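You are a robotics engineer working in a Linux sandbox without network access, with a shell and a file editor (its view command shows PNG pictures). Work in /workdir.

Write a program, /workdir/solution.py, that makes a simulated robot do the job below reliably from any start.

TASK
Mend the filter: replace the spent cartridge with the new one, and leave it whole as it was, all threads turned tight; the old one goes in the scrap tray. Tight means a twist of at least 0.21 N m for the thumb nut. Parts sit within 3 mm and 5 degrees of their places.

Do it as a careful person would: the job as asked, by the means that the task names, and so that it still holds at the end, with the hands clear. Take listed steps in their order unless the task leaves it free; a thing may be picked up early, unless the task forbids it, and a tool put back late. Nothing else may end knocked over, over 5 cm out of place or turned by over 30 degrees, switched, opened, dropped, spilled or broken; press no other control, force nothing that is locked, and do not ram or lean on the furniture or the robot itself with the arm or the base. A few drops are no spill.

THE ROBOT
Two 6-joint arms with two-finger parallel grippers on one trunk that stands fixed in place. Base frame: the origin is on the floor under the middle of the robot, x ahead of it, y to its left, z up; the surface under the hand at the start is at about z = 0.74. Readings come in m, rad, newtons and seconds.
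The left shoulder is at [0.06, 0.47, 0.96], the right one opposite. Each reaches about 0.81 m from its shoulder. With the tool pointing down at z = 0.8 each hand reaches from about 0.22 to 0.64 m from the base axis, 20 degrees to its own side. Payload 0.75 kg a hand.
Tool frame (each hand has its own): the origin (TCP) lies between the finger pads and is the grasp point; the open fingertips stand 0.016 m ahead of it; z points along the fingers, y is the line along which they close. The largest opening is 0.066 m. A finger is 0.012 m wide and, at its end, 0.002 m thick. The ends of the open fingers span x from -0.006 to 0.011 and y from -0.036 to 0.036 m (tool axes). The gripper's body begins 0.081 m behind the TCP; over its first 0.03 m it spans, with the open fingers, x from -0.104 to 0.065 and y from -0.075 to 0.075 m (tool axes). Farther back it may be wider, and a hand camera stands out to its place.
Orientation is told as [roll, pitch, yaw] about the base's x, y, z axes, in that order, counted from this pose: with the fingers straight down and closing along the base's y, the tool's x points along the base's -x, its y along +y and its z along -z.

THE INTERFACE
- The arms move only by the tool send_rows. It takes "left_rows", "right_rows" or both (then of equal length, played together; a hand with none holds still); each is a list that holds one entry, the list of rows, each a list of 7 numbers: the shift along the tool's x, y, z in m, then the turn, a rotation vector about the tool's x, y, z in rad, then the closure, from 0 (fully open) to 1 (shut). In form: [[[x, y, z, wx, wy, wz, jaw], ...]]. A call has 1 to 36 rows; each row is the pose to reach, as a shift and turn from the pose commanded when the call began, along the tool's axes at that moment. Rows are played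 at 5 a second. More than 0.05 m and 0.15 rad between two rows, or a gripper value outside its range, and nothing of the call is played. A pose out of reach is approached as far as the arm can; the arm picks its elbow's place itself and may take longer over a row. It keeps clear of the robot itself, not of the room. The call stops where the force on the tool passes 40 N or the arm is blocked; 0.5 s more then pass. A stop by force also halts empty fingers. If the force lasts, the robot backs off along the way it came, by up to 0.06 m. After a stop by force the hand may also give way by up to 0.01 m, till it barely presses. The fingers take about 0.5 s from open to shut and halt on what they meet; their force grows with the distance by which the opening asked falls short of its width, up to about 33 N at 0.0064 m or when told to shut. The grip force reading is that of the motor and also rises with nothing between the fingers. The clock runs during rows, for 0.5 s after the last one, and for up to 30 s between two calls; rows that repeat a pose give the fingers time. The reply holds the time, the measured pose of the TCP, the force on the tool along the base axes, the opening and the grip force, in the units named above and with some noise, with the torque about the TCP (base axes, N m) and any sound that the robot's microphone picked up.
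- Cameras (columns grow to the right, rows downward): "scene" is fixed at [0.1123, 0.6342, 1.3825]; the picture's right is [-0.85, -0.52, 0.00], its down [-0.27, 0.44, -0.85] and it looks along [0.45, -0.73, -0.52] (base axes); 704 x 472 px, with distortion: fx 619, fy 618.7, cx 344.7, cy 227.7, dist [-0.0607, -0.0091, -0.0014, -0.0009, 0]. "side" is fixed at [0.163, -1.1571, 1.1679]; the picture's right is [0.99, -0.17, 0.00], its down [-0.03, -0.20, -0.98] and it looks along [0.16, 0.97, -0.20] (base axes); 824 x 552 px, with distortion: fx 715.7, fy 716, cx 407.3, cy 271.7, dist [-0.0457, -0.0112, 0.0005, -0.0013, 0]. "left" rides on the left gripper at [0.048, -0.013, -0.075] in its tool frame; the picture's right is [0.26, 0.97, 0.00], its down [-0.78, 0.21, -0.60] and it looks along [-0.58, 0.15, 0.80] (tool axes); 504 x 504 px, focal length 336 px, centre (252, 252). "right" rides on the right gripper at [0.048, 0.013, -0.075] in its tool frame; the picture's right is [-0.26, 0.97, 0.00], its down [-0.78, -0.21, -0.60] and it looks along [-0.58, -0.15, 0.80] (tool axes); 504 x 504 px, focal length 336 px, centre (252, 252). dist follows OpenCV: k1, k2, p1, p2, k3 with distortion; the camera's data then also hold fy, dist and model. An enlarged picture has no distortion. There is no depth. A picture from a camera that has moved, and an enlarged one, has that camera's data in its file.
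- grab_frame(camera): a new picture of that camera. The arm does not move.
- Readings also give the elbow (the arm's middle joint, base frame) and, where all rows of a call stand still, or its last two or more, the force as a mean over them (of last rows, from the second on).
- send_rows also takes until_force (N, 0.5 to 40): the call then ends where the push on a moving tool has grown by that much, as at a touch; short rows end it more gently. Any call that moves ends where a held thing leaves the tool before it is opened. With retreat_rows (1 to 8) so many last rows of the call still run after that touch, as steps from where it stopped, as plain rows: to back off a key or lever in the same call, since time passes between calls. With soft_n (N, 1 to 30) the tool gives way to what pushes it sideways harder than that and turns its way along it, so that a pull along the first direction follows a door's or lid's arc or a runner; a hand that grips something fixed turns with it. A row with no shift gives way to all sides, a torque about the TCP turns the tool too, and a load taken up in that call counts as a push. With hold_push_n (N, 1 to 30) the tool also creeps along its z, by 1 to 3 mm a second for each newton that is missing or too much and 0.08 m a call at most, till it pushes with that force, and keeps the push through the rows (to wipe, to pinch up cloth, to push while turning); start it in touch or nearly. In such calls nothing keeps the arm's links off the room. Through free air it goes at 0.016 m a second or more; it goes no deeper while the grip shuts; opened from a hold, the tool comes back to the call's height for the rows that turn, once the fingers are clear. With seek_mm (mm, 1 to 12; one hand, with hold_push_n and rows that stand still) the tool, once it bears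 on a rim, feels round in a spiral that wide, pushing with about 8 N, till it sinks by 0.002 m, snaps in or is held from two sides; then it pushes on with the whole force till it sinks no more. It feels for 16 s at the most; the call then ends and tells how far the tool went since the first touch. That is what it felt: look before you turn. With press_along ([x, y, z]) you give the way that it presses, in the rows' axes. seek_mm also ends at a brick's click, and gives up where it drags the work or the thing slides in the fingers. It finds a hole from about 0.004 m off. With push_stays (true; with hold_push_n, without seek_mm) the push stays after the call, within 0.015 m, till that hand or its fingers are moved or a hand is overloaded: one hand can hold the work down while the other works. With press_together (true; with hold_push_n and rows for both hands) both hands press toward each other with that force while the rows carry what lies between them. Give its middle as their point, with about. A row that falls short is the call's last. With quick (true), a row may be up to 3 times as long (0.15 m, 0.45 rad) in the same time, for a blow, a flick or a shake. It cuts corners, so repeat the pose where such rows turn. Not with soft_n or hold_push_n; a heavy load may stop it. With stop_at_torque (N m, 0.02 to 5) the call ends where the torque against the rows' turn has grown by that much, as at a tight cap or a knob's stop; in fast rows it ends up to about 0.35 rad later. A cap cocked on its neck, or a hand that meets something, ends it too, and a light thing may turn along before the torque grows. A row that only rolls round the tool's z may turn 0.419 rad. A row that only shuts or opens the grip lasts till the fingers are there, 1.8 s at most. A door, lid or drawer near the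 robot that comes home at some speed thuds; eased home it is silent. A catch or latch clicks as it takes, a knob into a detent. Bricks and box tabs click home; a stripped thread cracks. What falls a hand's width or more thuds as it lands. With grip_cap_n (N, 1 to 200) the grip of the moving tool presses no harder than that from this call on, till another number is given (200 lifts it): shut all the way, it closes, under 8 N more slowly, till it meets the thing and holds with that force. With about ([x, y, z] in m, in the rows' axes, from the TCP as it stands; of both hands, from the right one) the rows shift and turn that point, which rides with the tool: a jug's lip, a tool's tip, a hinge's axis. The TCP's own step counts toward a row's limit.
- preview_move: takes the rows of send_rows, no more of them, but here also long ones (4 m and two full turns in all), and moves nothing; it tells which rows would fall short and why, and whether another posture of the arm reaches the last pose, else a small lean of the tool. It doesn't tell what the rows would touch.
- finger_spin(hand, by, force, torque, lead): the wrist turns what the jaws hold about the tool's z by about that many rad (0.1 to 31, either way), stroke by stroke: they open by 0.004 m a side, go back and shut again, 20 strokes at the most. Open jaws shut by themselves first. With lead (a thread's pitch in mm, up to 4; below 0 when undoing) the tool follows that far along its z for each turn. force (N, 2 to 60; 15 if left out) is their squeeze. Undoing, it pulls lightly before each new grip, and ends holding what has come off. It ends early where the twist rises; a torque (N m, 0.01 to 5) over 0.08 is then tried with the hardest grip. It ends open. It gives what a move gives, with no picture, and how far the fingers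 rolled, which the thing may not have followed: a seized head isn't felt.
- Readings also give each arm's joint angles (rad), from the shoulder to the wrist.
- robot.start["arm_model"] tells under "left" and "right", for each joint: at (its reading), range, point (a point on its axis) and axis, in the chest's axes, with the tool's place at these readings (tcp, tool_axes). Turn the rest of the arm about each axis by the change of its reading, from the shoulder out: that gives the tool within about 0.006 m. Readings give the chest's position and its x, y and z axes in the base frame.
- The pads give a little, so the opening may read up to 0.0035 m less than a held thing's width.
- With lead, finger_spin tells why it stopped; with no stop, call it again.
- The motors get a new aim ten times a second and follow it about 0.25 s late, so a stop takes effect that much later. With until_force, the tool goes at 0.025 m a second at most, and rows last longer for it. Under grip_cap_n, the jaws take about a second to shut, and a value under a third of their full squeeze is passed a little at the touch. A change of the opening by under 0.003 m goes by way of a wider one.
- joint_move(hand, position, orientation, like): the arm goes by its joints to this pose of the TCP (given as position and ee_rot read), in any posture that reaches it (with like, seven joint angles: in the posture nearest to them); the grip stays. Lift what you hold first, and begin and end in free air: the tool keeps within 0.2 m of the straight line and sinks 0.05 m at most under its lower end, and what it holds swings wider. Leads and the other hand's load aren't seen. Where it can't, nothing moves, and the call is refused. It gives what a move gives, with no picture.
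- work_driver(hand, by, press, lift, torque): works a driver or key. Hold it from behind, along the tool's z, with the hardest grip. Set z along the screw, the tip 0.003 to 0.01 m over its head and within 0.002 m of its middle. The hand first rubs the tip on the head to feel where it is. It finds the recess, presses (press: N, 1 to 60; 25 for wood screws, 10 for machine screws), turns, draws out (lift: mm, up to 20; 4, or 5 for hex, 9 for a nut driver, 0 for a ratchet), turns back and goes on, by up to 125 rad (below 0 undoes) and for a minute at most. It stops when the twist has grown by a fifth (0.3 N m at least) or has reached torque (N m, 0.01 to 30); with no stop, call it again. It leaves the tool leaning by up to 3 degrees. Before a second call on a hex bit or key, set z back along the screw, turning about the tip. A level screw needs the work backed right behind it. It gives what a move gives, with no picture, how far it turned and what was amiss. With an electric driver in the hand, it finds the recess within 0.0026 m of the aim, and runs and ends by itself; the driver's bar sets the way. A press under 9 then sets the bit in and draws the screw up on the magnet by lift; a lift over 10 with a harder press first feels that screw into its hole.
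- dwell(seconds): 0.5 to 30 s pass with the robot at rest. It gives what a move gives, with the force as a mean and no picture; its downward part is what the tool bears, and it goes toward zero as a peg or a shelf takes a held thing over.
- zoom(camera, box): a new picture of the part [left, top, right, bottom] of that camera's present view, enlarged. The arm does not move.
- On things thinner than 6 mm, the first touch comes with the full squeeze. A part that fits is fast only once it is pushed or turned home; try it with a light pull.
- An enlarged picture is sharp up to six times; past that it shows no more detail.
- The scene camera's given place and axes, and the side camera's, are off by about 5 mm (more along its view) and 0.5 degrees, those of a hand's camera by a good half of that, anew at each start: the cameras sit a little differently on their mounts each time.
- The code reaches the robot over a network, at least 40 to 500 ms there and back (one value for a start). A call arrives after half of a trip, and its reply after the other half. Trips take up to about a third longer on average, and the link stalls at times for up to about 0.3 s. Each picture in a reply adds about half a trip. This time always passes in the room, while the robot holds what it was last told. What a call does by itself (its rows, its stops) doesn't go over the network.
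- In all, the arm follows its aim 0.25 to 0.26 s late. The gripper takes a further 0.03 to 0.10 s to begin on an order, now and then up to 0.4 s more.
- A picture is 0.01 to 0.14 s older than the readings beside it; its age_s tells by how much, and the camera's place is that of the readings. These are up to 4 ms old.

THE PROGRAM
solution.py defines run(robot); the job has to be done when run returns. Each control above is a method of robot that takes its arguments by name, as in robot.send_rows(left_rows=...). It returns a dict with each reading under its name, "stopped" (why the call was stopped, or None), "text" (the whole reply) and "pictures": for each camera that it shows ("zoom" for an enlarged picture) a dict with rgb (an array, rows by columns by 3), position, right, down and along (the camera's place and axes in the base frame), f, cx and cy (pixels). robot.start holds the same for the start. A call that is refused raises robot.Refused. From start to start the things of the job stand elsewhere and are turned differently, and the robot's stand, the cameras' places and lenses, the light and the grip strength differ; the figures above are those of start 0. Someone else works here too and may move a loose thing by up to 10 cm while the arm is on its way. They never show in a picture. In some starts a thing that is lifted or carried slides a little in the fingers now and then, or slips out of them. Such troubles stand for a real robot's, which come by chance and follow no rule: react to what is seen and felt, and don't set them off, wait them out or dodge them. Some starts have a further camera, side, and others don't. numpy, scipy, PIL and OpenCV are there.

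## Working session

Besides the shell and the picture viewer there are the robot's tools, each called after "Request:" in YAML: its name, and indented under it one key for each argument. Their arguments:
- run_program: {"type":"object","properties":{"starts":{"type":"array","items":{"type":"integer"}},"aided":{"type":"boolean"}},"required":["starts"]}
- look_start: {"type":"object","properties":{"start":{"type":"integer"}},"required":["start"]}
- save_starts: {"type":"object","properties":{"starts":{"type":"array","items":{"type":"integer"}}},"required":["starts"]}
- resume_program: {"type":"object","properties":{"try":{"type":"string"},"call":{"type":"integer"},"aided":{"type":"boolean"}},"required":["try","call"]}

Start 0 reads:
time: 0.0
left_position: [0.266, 0.1142, 1.0845]
left_ee_rot: [0.014, 0.007, -0.003]
left_force: [-0.4, -0.1, -0.5]
left_torque: [-0.01, -0.01, 0.04]
left_gripper_width: 0.0658
left_finger_force: 0.0
left_joint angles: [1.045, 0.197, 0.0, 1.234, 0.0, 1.726, 1.042]
left_elbow: [0.1203, 0.3708, 1.2435]
right_position: [0.327, -0.1328, 1.0452]
right_ee_rot: [-0.009, 0.009, 0.005]
right_force: [0.2, -0.2, -0.5]
right_torque: [0.01, 0.01, 0.01]
right_gripper_width: 0.0663
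right_finger_force: 0.0
right_joint angles: [0.901, 0.253, 0.0, 1.285, 0.002, 1.616, 0.895]
right_elbow: [0.1419, -0.3642, 1.2341]
chest position: [-0.0001, -0.0001, 0.9599]
chest axes: [[1.0, 0.0, 0.0], [0.0, 1.0, 0.0], [0.0, 0.0, 1.0]]
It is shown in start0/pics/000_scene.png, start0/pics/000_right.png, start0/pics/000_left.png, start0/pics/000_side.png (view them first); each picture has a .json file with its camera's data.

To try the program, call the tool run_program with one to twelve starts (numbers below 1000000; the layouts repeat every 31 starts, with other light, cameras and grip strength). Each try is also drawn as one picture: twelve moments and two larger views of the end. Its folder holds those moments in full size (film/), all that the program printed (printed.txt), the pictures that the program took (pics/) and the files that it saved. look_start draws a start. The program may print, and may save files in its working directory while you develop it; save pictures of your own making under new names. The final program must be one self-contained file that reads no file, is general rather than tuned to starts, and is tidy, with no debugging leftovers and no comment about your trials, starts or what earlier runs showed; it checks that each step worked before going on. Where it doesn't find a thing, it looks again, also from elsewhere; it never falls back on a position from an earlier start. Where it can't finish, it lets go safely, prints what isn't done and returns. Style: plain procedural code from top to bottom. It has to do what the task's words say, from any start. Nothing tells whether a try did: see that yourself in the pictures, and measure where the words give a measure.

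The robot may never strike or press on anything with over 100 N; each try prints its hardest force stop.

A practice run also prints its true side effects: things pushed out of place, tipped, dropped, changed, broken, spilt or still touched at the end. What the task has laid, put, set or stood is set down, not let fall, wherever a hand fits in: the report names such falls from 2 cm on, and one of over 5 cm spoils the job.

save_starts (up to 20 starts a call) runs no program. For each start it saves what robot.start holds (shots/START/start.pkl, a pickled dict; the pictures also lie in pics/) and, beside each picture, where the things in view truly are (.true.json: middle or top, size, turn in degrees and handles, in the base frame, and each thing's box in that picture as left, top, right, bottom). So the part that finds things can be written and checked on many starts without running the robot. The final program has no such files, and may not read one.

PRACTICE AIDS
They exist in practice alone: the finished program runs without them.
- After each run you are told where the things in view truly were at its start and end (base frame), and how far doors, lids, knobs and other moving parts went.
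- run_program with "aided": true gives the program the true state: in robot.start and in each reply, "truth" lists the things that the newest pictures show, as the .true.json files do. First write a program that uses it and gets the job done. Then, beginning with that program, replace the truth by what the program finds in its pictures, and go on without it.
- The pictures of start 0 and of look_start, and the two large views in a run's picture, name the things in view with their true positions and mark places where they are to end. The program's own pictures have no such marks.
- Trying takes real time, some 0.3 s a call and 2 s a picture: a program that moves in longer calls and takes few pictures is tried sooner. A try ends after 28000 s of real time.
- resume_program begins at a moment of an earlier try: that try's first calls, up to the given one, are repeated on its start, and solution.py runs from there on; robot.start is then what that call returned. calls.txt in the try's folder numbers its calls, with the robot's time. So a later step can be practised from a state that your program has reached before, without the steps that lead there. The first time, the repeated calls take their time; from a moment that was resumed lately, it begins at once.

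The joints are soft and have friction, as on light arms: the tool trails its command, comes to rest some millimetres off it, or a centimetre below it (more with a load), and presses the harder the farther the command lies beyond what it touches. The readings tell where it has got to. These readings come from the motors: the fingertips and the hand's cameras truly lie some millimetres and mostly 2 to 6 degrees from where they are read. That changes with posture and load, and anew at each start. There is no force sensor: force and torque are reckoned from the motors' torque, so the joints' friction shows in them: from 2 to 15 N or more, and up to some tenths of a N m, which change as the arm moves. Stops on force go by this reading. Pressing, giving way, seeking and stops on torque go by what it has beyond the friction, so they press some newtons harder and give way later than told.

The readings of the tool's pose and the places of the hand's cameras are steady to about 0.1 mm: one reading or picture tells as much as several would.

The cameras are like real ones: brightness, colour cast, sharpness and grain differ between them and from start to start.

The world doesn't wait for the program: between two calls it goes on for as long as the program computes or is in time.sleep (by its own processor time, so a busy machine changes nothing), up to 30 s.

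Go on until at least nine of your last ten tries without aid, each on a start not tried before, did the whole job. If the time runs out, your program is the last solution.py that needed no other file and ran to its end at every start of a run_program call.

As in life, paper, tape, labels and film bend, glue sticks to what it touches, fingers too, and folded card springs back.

```bash
cd /workdir; ls -laR . | head -50; for f in start0/pics/*.json; do echo $f; cat $f; echo; done; nproc; free -g; python3 -V
```

```text
.:
total 16
drwxr-xr-x  4 agent agent 4096 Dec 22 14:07 .
drwxr-xr-x 22 root  root  4096 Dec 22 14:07 ..
drwxr-xr-x  2 agent agent 4096 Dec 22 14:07 pics
drwxr-xr-x  3 agent agent 4096 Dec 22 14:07 start0

./pics:
total 8
drwxr-xr-x 2 agent agent 4096 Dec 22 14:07 .
drwxr-xr-x 4 agent agent 4096 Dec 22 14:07 ..

./start0:
total 12
drwxr-xr-x 3 agent agent 4096 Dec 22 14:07 .
drwxr-xr-x 4 agent agent 4096 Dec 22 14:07 ..
drwxr-xr-x 2 agent agent 4096 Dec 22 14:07 pics

./start0/pics:
total 1564
drwxr-xr-x 2 agent agent   4096 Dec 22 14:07 .
drwxr-xr-x 3 agent agent   4096 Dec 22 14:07 ..
-rw-r--r-- 1 agent agent    197 Jan  1  1970 000_left.json
-rw-r--r-- 1 agent agent 328080 Jan  1  1970 000_left.png
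-rw-r--r-- 1 agent agent    199 Jan  1  1970 000_right.json
-rw-r--r-- 1 agent agent 294982 Jan  1  1970 000_right.png
-rw-r--r-- 1 agent agent    280 Jan  1  1970 000_scene.json
-rw-r--r-- 1 agent agent 428019 Jan  1  1970 000_scene.png
-rw-r--r-- 1 agent agent    277 Jan  1  1970 000_side.json
-rw-r--r-- 1 agent agent 513740 Jan  1  1970 000_side.png
start0/pics/000_left.json
{"position": [0.2182, 0.1003, 1.1597], "right": [-0.2514, 0.9678, 0.0161], "down": [0.7809, 0.193, 0.5942], "along": [0.5719, 0.1619, -0.8042], "f": 336.0, "cx": 252.0, "cy": 252.0, "age_s": 0.114}
start0/pics/000_right.json
{"position": [0.2792, -0.1193, 1.1202], "right": [0.2526, 0.9675, -0.0108], "down": [0.7818, -0.1975, 0.5914], "along": [0.57, -0.1579, -0.8062], "f": 336.0, "cx": 252.0, "cy": 252.0, "age_s": 0.115}
start0/pics/000_scene.json
{"position": [0.1123, 0.6342, 1.3825], "right": [-0.8525, -0.5227, 0.0], "down": [-0.2719, 0.4434, -0.8541], "along": [0.4465, -0.7281, -0.5201], "f": 619.0, "cx": 344.7, "cy": 227.7, "fy": 618.7, "dist": [-0.0607, -0.0091, -0.0014, -0.0009, 0], "model": "radial", "age_s": 0.104}
start0/pics/000_side.json
{"position": [0.163, -1.1571, 1.1679], "right": [0.9861, -0.1661, 0.0], "down": [-0.0337, -0.1999, -0.9792], "along": [0.1627, 0.9656, -0.2027], "f": 715.7, "cx": 407.3, "cy": 271.7, "fy": 716.0, "dist": [-0.0457, -0.0112, 0.0005, -0.0013, 0], "model": "radial", "age_s": 0.11}
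2
               total        used        free      shared  buff/cache   available
Mem:               3           0           3           0           0           3
Swap:              0           0           0
Python 3.13.15
```

View /workdir/start0/pics/000_scene.png

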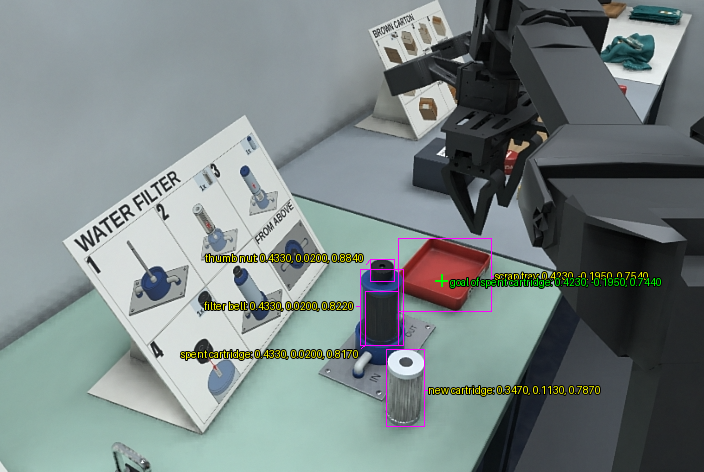

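View /workdir/start0/pics/000_right.png

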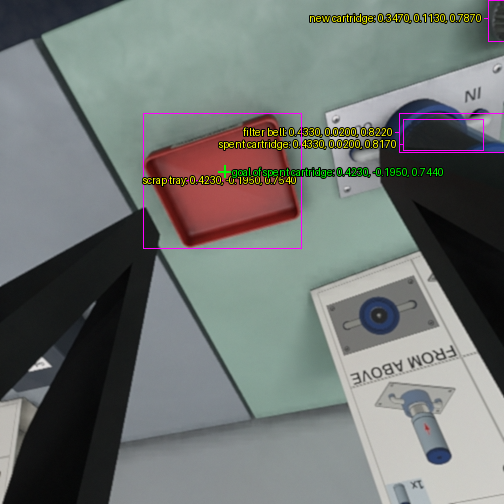

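View /workdir/start0/pics/000_left.png

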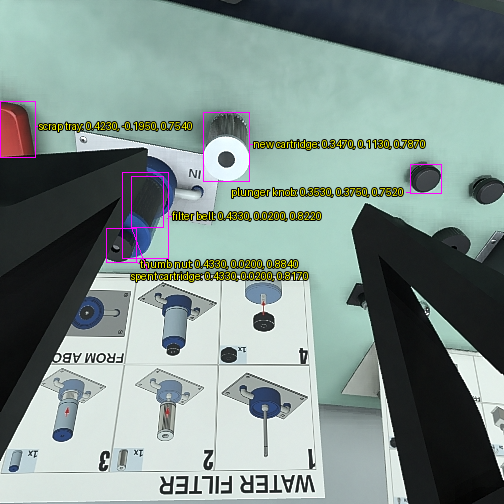

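View /workdir/start0/pics/000_side.png

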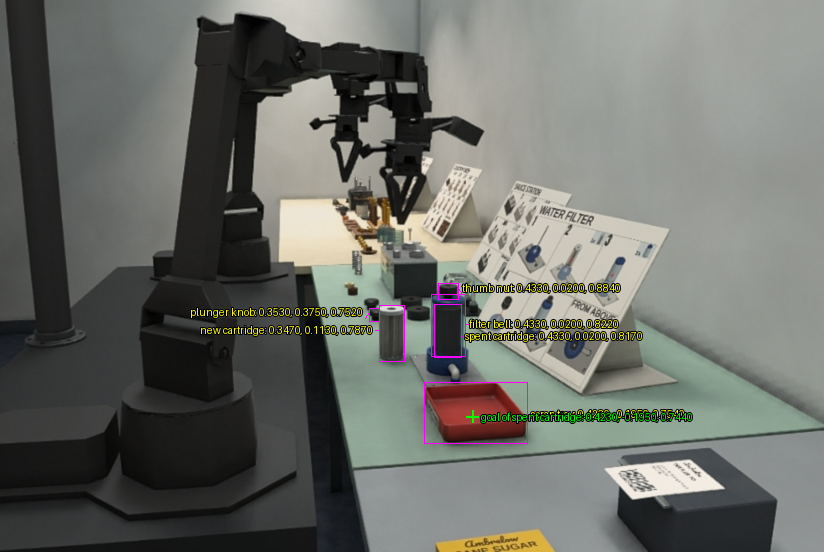

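Request:
save_starts:
  starts: [0,1,2,3,4,5,6,7,8,9,10,11,12,13,14,15,16,17,18,19]

```text
shots/0: start.pkl, pics/000_scene.true.json, pics/000_right.true.json, pics/000_left.true.json, pics/000_side.true.json
shots/1: start.pkl, pics/000_scene.true.json, pics/000_right.true.json, pics/000_left.true.json, pics/000_side.true.json
shots/2: start.pkl, pics/000_scene.true.json, pics/000_right.true.json, pics/000_left.true.json, pics/000_side.true.json
shots/3: start.pkl, pics/000_scene.true.json, pics/000_right.true.json, pics/000_left.true.json, pics/000_side.true.json
shots/4: start.pkl, pics/000_scene.true.json, pics/000_right.true.json, pics/000_left.true.json, pics/000_side.true.json
shots/5: start.pkl, pics/000_scene.true.json, pics/000_right.true.json, pics/000_left.true.json, pics/000_side.true.json
shots/6: start.pkl, pics/000_scene.true.json, pics/000_right.true.json, pics/000_left.true.json, pics/000_side.true.json
shots/7: start.pkl, pics/000_scene.true.json, pics/000_right.true.json, pics/000_left.true.json, pics/000_side.true.json
shots/8: start.pkl, pics/000_scene.true.json, pics/000_right.true.json, pics/000_left.true.json, pics/000_side.true.json
shots/9: start.pkl, pics/000_scene.true.json, pics/000_right.true.json, pics/000_left.true.json, pics/000_side.true.json
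shots/10: start.pkl, pics/000_scene.true.json, pics/000_right.true.json, pics/000_left.true.json, pics/000_side.true.json
shots/11: start.pkl, pics/000_scene.true.json, pics/000_right.true.json, pics/000_left.true.json, pics/000_side.true.json
shots/12: start.pkl, pics/000_scene.true.json, pics/000_right.true.json, pics/000_left.true.json, pics/000_side.true.json
shots/13: start.pkl, pics/000_scene.true.json, pics/000_right.true.json, pics/000_left.true.json, pics/000_side.true.json
shots/14: start.pkl, pics/000_scene.true.json, pics/000_right.true.json, pics/000_left.true.json, pics/000_side.true.json
shots/15: start.pkl, pics/000_scene.true.json, pics/000_right.true.json, pics/000_left.true.json, pics/000_side.true.json
shots/16: start.pkl, pics/000_scene.true.json, pics/000_right.true.json, pics/000_left.true.json, pics/000_side.true.json
shots/17: start.pkl, pics/000_scene.true.json, pics/000_right.true.json, pics/000_left.true.json, pics/000_side.true.json
shots/18: start.pkl, pics/000_scene.true.json, pics/000_right.true.json, pics/000_left.true.json, pics/000_side.true.json
shots/19: start.pkl, pics/000_scene.true.json, pics/000_right.true.json, pics/000_left.true.json, pics/000_side.true.json
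```

```bash
cd /workdir; ls -R shots/0; cat shots/0/pics/000_scene.true.json; echo; cat shots/0/pics/000_left.true.json; echo; python3 -c "
import pickle
s=pickle.load(open('shots/0/start.pkl','rb'))
for k,v in s.items():
    if k=='pictures':
        for c,p in v.items(): print(c,{a:(b if a!='rgb' else b.shape) for a,b in p.items()})
    else: print(k,':',v)
"; pip list 2>/dev/null
```

```text
shots/0:
pics
start.pkl

shots/0/pics:
000_left.json
000_left.png
000_left.true.json
000_right.json
000_right.png
000_right.true.json
000_scene.json
000_scene.png
000_scene.true.json
000_side.json
000_side.png
000_side.true.json
{"time_s": 0.0, "things": [{"name": "new cartridge", "centre": [0.347, 0.113, 0.787], "size": [0.046, 0.046, 0.094], "yaw": -116.0, "tilt": 0, "foot_top_z": [0.74, 0.834], "box": [386, 349, 424, 426]}, {"name": "filter bell", "centre": [0.433, 0.02, 0.822], "size": [0.058, 0.058, 0.104], "yaw": -90.0, "tilt": 0, "foot_top_z": [0.77, 0.874], "box": [360, 269, 403, 345]}, {"name": "thumb nut", "centre": [0.433, 0.02, 0.884], "size": [0.032, 0.032, 0.021], "yaw": -90.0, "tilt": 0, "foot_top_z": [0.874, 0.895], "box": [370, 259, 394, 281]}, {"name": "spent cartridge", "centre": [0.433, 0.02, 0.817], "size": [0.046, 0.046, 0.094], "yaw": -90.0, "tilt": 0, "foot_top_z": [0.77, 0.864], "box": [365, 291, 398, 345]}, {"name": "scrap", "top": [0.423, -0.195, 0.744], "size": [0.144, 0.114], "yaw": -90.0}, {"name": "scrap tray", "centre": [0.423, -0.195, 0.754], "size": [0.15, 0.12, 0.028], "yaw": -90.0, "tilt": 0, "foot_top_z": [0.74, 0.768], "box": [398, 238, 491, 311]}, {"name": "plunger knob", "centre": [0.353, 0.375, 0.752], "size": [0.036, 0.036, 0.024], "yaw": -90.0, "tilt": 0, "foot_top_z": [0.74, 0.764]}]}
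{"time_s": 0.0, "things": [{"name": "new cartridge", "centre": [0.347, 0.113, 0.787], "size": [0.046, 0.046, 0.094], "yaw": -116.0, "tilt": 0, "foot_top_z": [0.74, 0.834], "box": [203, 112, 249, 181]}, {"name": "filter bell", "centre": [0.433, 0.02, 0.822], "size": [0.058, 0.058, 0.104], "yaw": -90.0, "tilt": 0, "foot_top_z": [0.77, 0.874], "box": [122, 172, 168, 258]}, {"name": "thumb nut", "centre": [0.433, 0.02, 0.884], "size": [0.032, 0.032, 0.021], "yaw": -90.0, "tilt": 0, "foot_top_z": [0.874, 0.895], "box": [106, 228, 136, 262]}, {"name": "spent cartridge", "centre": [0.433, 0.02, 0.817], "size": [0.046, 0.046, 0.094], "yaw": -90.0, "tilt": 0, "foot_top_z": [0.77, 0.864], "box": [131, 176, 163, 227]}, {"name": "scrap", "top": [0.423, -0.195, 0.744], "size": [0.144, 0.114], "yaw": -90.0}, {"name": "scrap tray", "centre": [0.423, -0.195, 0.754], "size": [0.15, 0.12, 0.028], "yaw": -90.0, "tilt": 0, "foot_top_z": [0.74, 0.768], "box": [0, 101, 35, 157]}, {"name": "plunger knob", "centre": [0.353, 0.375, 0.752], "size": [0.036, 0.036, 0.024], "yaw": -90.0, "tilt": 0, "foot_top_z": [0.74, 0.764], "box": [410, 164, 441, 193]}]}
stopped : None
text : time: 0.0
left_position: [0.266, 0.1142, 1.0845]
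left_ee_rot: [0.014, 0.007, -0.003]
left_force: [-0.4, -0.1, -0.5]
left_torque: [-0.01, -0.01, 0.04]
left_gripper_width: 0.0658
left_finger_force: 0.0
left_joint angles: [1.045, 0.197, 0.0, 1.234, 0.0, 1.726, 1.042]
left_elbow: [0.1203, 0.3708, 1.2435]
right_position: [0.327, -0.1328, 1.0452]
right_ee_rot: [-0.009, 0.009, 0.005]
right_force: [0.2, -0.2, -0.5]
right_torque: [0.01, 0.01, 0.01]
right_gripper_width: 0.0663
right_finger_force: 0.0
right_joint angles: [0.901, 0.253, 0.0, 1.285, 0.002, 1.616, 0.895]
right_elbow: [0.1419, -0.3642, 1.2341]
chest position: [-0.0001, -0.0001, 0.9599]
chest axes: [[1.0, 0.0, 0.0], [0.0, 1.0, 0.0], [0.0, 0.0, 1.0]]
time : 0.0
left_position : [0.266, 0.1142, 1.0845]
left_ee_rot : [0.014, 0.007, -0.003]
left_force : [-0.4, -0.1, -0.5]
left_torque : [-0.01, -0.01, 0.04]
left_gripper_width : 0.0658
left_finger_force : 0.0
left_joint angles : [1.045, 0.197, 0.0, 1.234, 0.0, 1.726, 1.042]
left_elbow : [0.1203, 0.3708, 1.2435]
right_position : [0.327, -0.1328, 1.0452]
right_ee_rot : [-0.009, 0.009, 0.005]
right_force : [0.2, -0.2, -0.5]
right_torque : [0.01, 0.01, 0.01]
right_gripper_width : 0.0663
right_finger_force : 0.0
right_joint angles : [0.901, 0.253, 0.0, 1.285, 0.002, 1.616, 0.895]
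right_elbow : [0.1419, -0.3642, 1.2341]
chest position : [-0.0001, -0.0001, 0.9599]
chest axes : [[1.0, 0.0, 0.0], [0.0, 1.0, 0.0], [0.0, 0.0, 1.0]]
scene {'position': array([0.1123, 0.6342, 1.3825]), 'right': array([-0.8525, -0.5227,  0.    ]), 'down': array([-0.2719,  0.4434, -0.8541]), 'along': array([ 0.4465, -0.7281, -0.5201]), 'f': 619.0, 'cx': 344.7, 'cy': 227.7, 'fy': 618.7, 'dist': array([-0.0607, -0.0091, -0.0014, -0.0009,  0.    ]), 'model': 'radial', 'age_s': 0.104, 'rgb': (472, 704, 3)}
right {'position': array([ 0.2792, -0.1193,  1.1202]), 'right': array([ 0.2526,  0.9675, -0.0108]), 'down': array([ 0.7818, -0.1975,  0.5914]), 'along': array([ 0.57  , -0.1579, -0.8062]), 'f': 336.0, 'cx': 252.0, 'cy': 252.0, 'age_s': 0.115, 'rgb': (504, 504, 3)}
left {'position': array([0.2182, 0.1003, 1.1597]), 'right': array([-0.2514,  0.9678,  0.0161]), 'down': array([0.7809, 0.193 , 0.5942]), 'along': array([ 0.5719,  0.1619, -0.8042]), 'f': 336.0, 'cx': 252.0, 'cy': 252.0, 'age_s': 0.114, 'rgb': (504, 504, 3)}
side {'position': array([ 0.163 , -1.1571,  1.1679]), 'right': array([ 0.9861, -0.1661,  0.    ]), 'down': array([-0.0337, -0.1999, -0.9792]), 'along': array([ 0.1627,  0.9656, -0.2027]), 'f': 715.7, 'cx': 407.3, 'cy': 271.7, 'fy': 716.0, 'dist': array([-0.0457, -0.0112,  0.0005, -0.0013,  0.    ]), 'model': 'radial', 'age_s': 0.11, 'rgb': (552, 824, 3)}
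arm_model : {'left': {'at': [1.04615, 0.19705, 0.0, 1.2343, -0.00035, 1.72648, 1.04266], 'range': [[-3.05433, 3.05433], [-1.81514, 1.22173], [0.0, 0.0], [0.03491, 3.10669], [-3.05433, 3.05433], [-1.8326, 2.19911], [-3.05433, 3.05433]], 'point': [[0.06, 0.47, -0.0481], [0.06, 0.47, 0.0], [0.06, 0.47, 0.0], [0.1187, 0.3686, 0.2825], [0.2179, 0.1972, 0.3103], [0.2675, 0.1115, 0.3242], [0.2666, 0.113, 0.2195]], 'axis': [[0.0, 0.0, -1.0], [0.8655, 0.5008, 0.0], [0.0, 0.0, 0.0], [0.8655, 0.5008, 0.0], [-0.496, 0.8571, -0.1389], [0.8655, 0.5009, 0.0004], [0.0078, -0.0143, 0.9999]], 'slides': [False, False, False, False, False, False, False], 'tcp': [0.266, 0.1143, 0.1245], 'tool_axes': [[-1.0, 0.0027, 0.0071], [0.0028, 0.9999, 0.0142], [-0.0071, 0.0143, -0.9999]]}, 'right': {'at': [0.90059, 0.25377, 0.0, 1.28491, 0.00192, 1.61617, 0.89466], 'range': [[-3.05433, 3.05433], [-1.81514, 1.22173], [0.0, 0.0], [0.03491, 3.10669], [-3.05433, 3.05433], [-1.8326, 2.19911], [-3.05433, 3.05433]], 'point': [[0.06, -0.47, -0.048], [0.06, -0.47, 0.0], [0.06, -0.47, 0.0], [0.1426, -0.3658, 0.2754], [0.2668, -0.2091, 0.2818], [0.3289, -0.1308, 0.285], [0.3278, -0.1318, 0.1803]], 'axis': [[0.0, 0.0, 1.0], [-0.7837, 0.6212, 0.0], [0.0, 0.0, 0.0], [-0.7837, 0.6212, 0.0], [0.6209, 0.7833, 0.032], [-0.7837, 0.6211, 0.002], [-0.0099, -0.0093, -0.9999]], 'slides': [False, False, False, False, False, False, False], 'tcp': [0.327, -0.1327, 0.0853], 'tool_axes': [[-0.9999, -0.0052, 0.0091], [-0.0052, 0.9999, -0.0092], [-0.0091, -0.0093, -0.9999]]}}
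```

Request:
save_starts:
  starts: [20,21,22,23,24,25,26,27,28,29,30]

```text
shots/20: start.pkl, pics/000_scene.true.json, pics/000_right.true.json, pics/000_left.true.json, pics/000_side.true.json
shots/21: start.pkl, pics/000_scene.true.json, pics/000_right.true.json, pics/000_left.true.json, pics/000_side.true.json
shots/22: start.pkl, pics/000_scene.true.json, pics/000_right.true.json, pics/000_left.true.json, pics/000_side.true.json
shots/23: start.pkl, pics/000_scene.true.json, pics/000_right.true.json, pics/000_left.true.json, pics/000_side.true.json
shots/24: start.pkl, pics/000_scene.true.json, pics/000_right.true.json, pics/000_left.true.json, pics/000_side.true.json
shots/25: start.pkl, pics/000_scene.true.json, pics/000_right.true.json, pics/000_left.true.json, pics/000_side.true.json
shots/26: start.pkl, pics/000_scene.true.json, pics/000_right.true.json, pics/000_left.true.json, pics/000_side.true.json
shots/27: start.pkl, pics/000_scene.true.json, pics/000_right.true.json, pics/000_left.true.json, pics/000_side.true.json
shots/28: start.pkl, pics/000_scene.true.json, pics/000_right.true.json, pics/000_left.true.json, pics/000_side.true.json
shots/29: start.pkl, pics/000_scene.true.json, pics/000_right.true.json, pics/000_left.true.json, pics/000_side.true.json
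shots/30: start.pkl, pics/000_scene.true.json, pics/000_right.true.json, pics/000_left.true.json, pics/000_side.true.json
```

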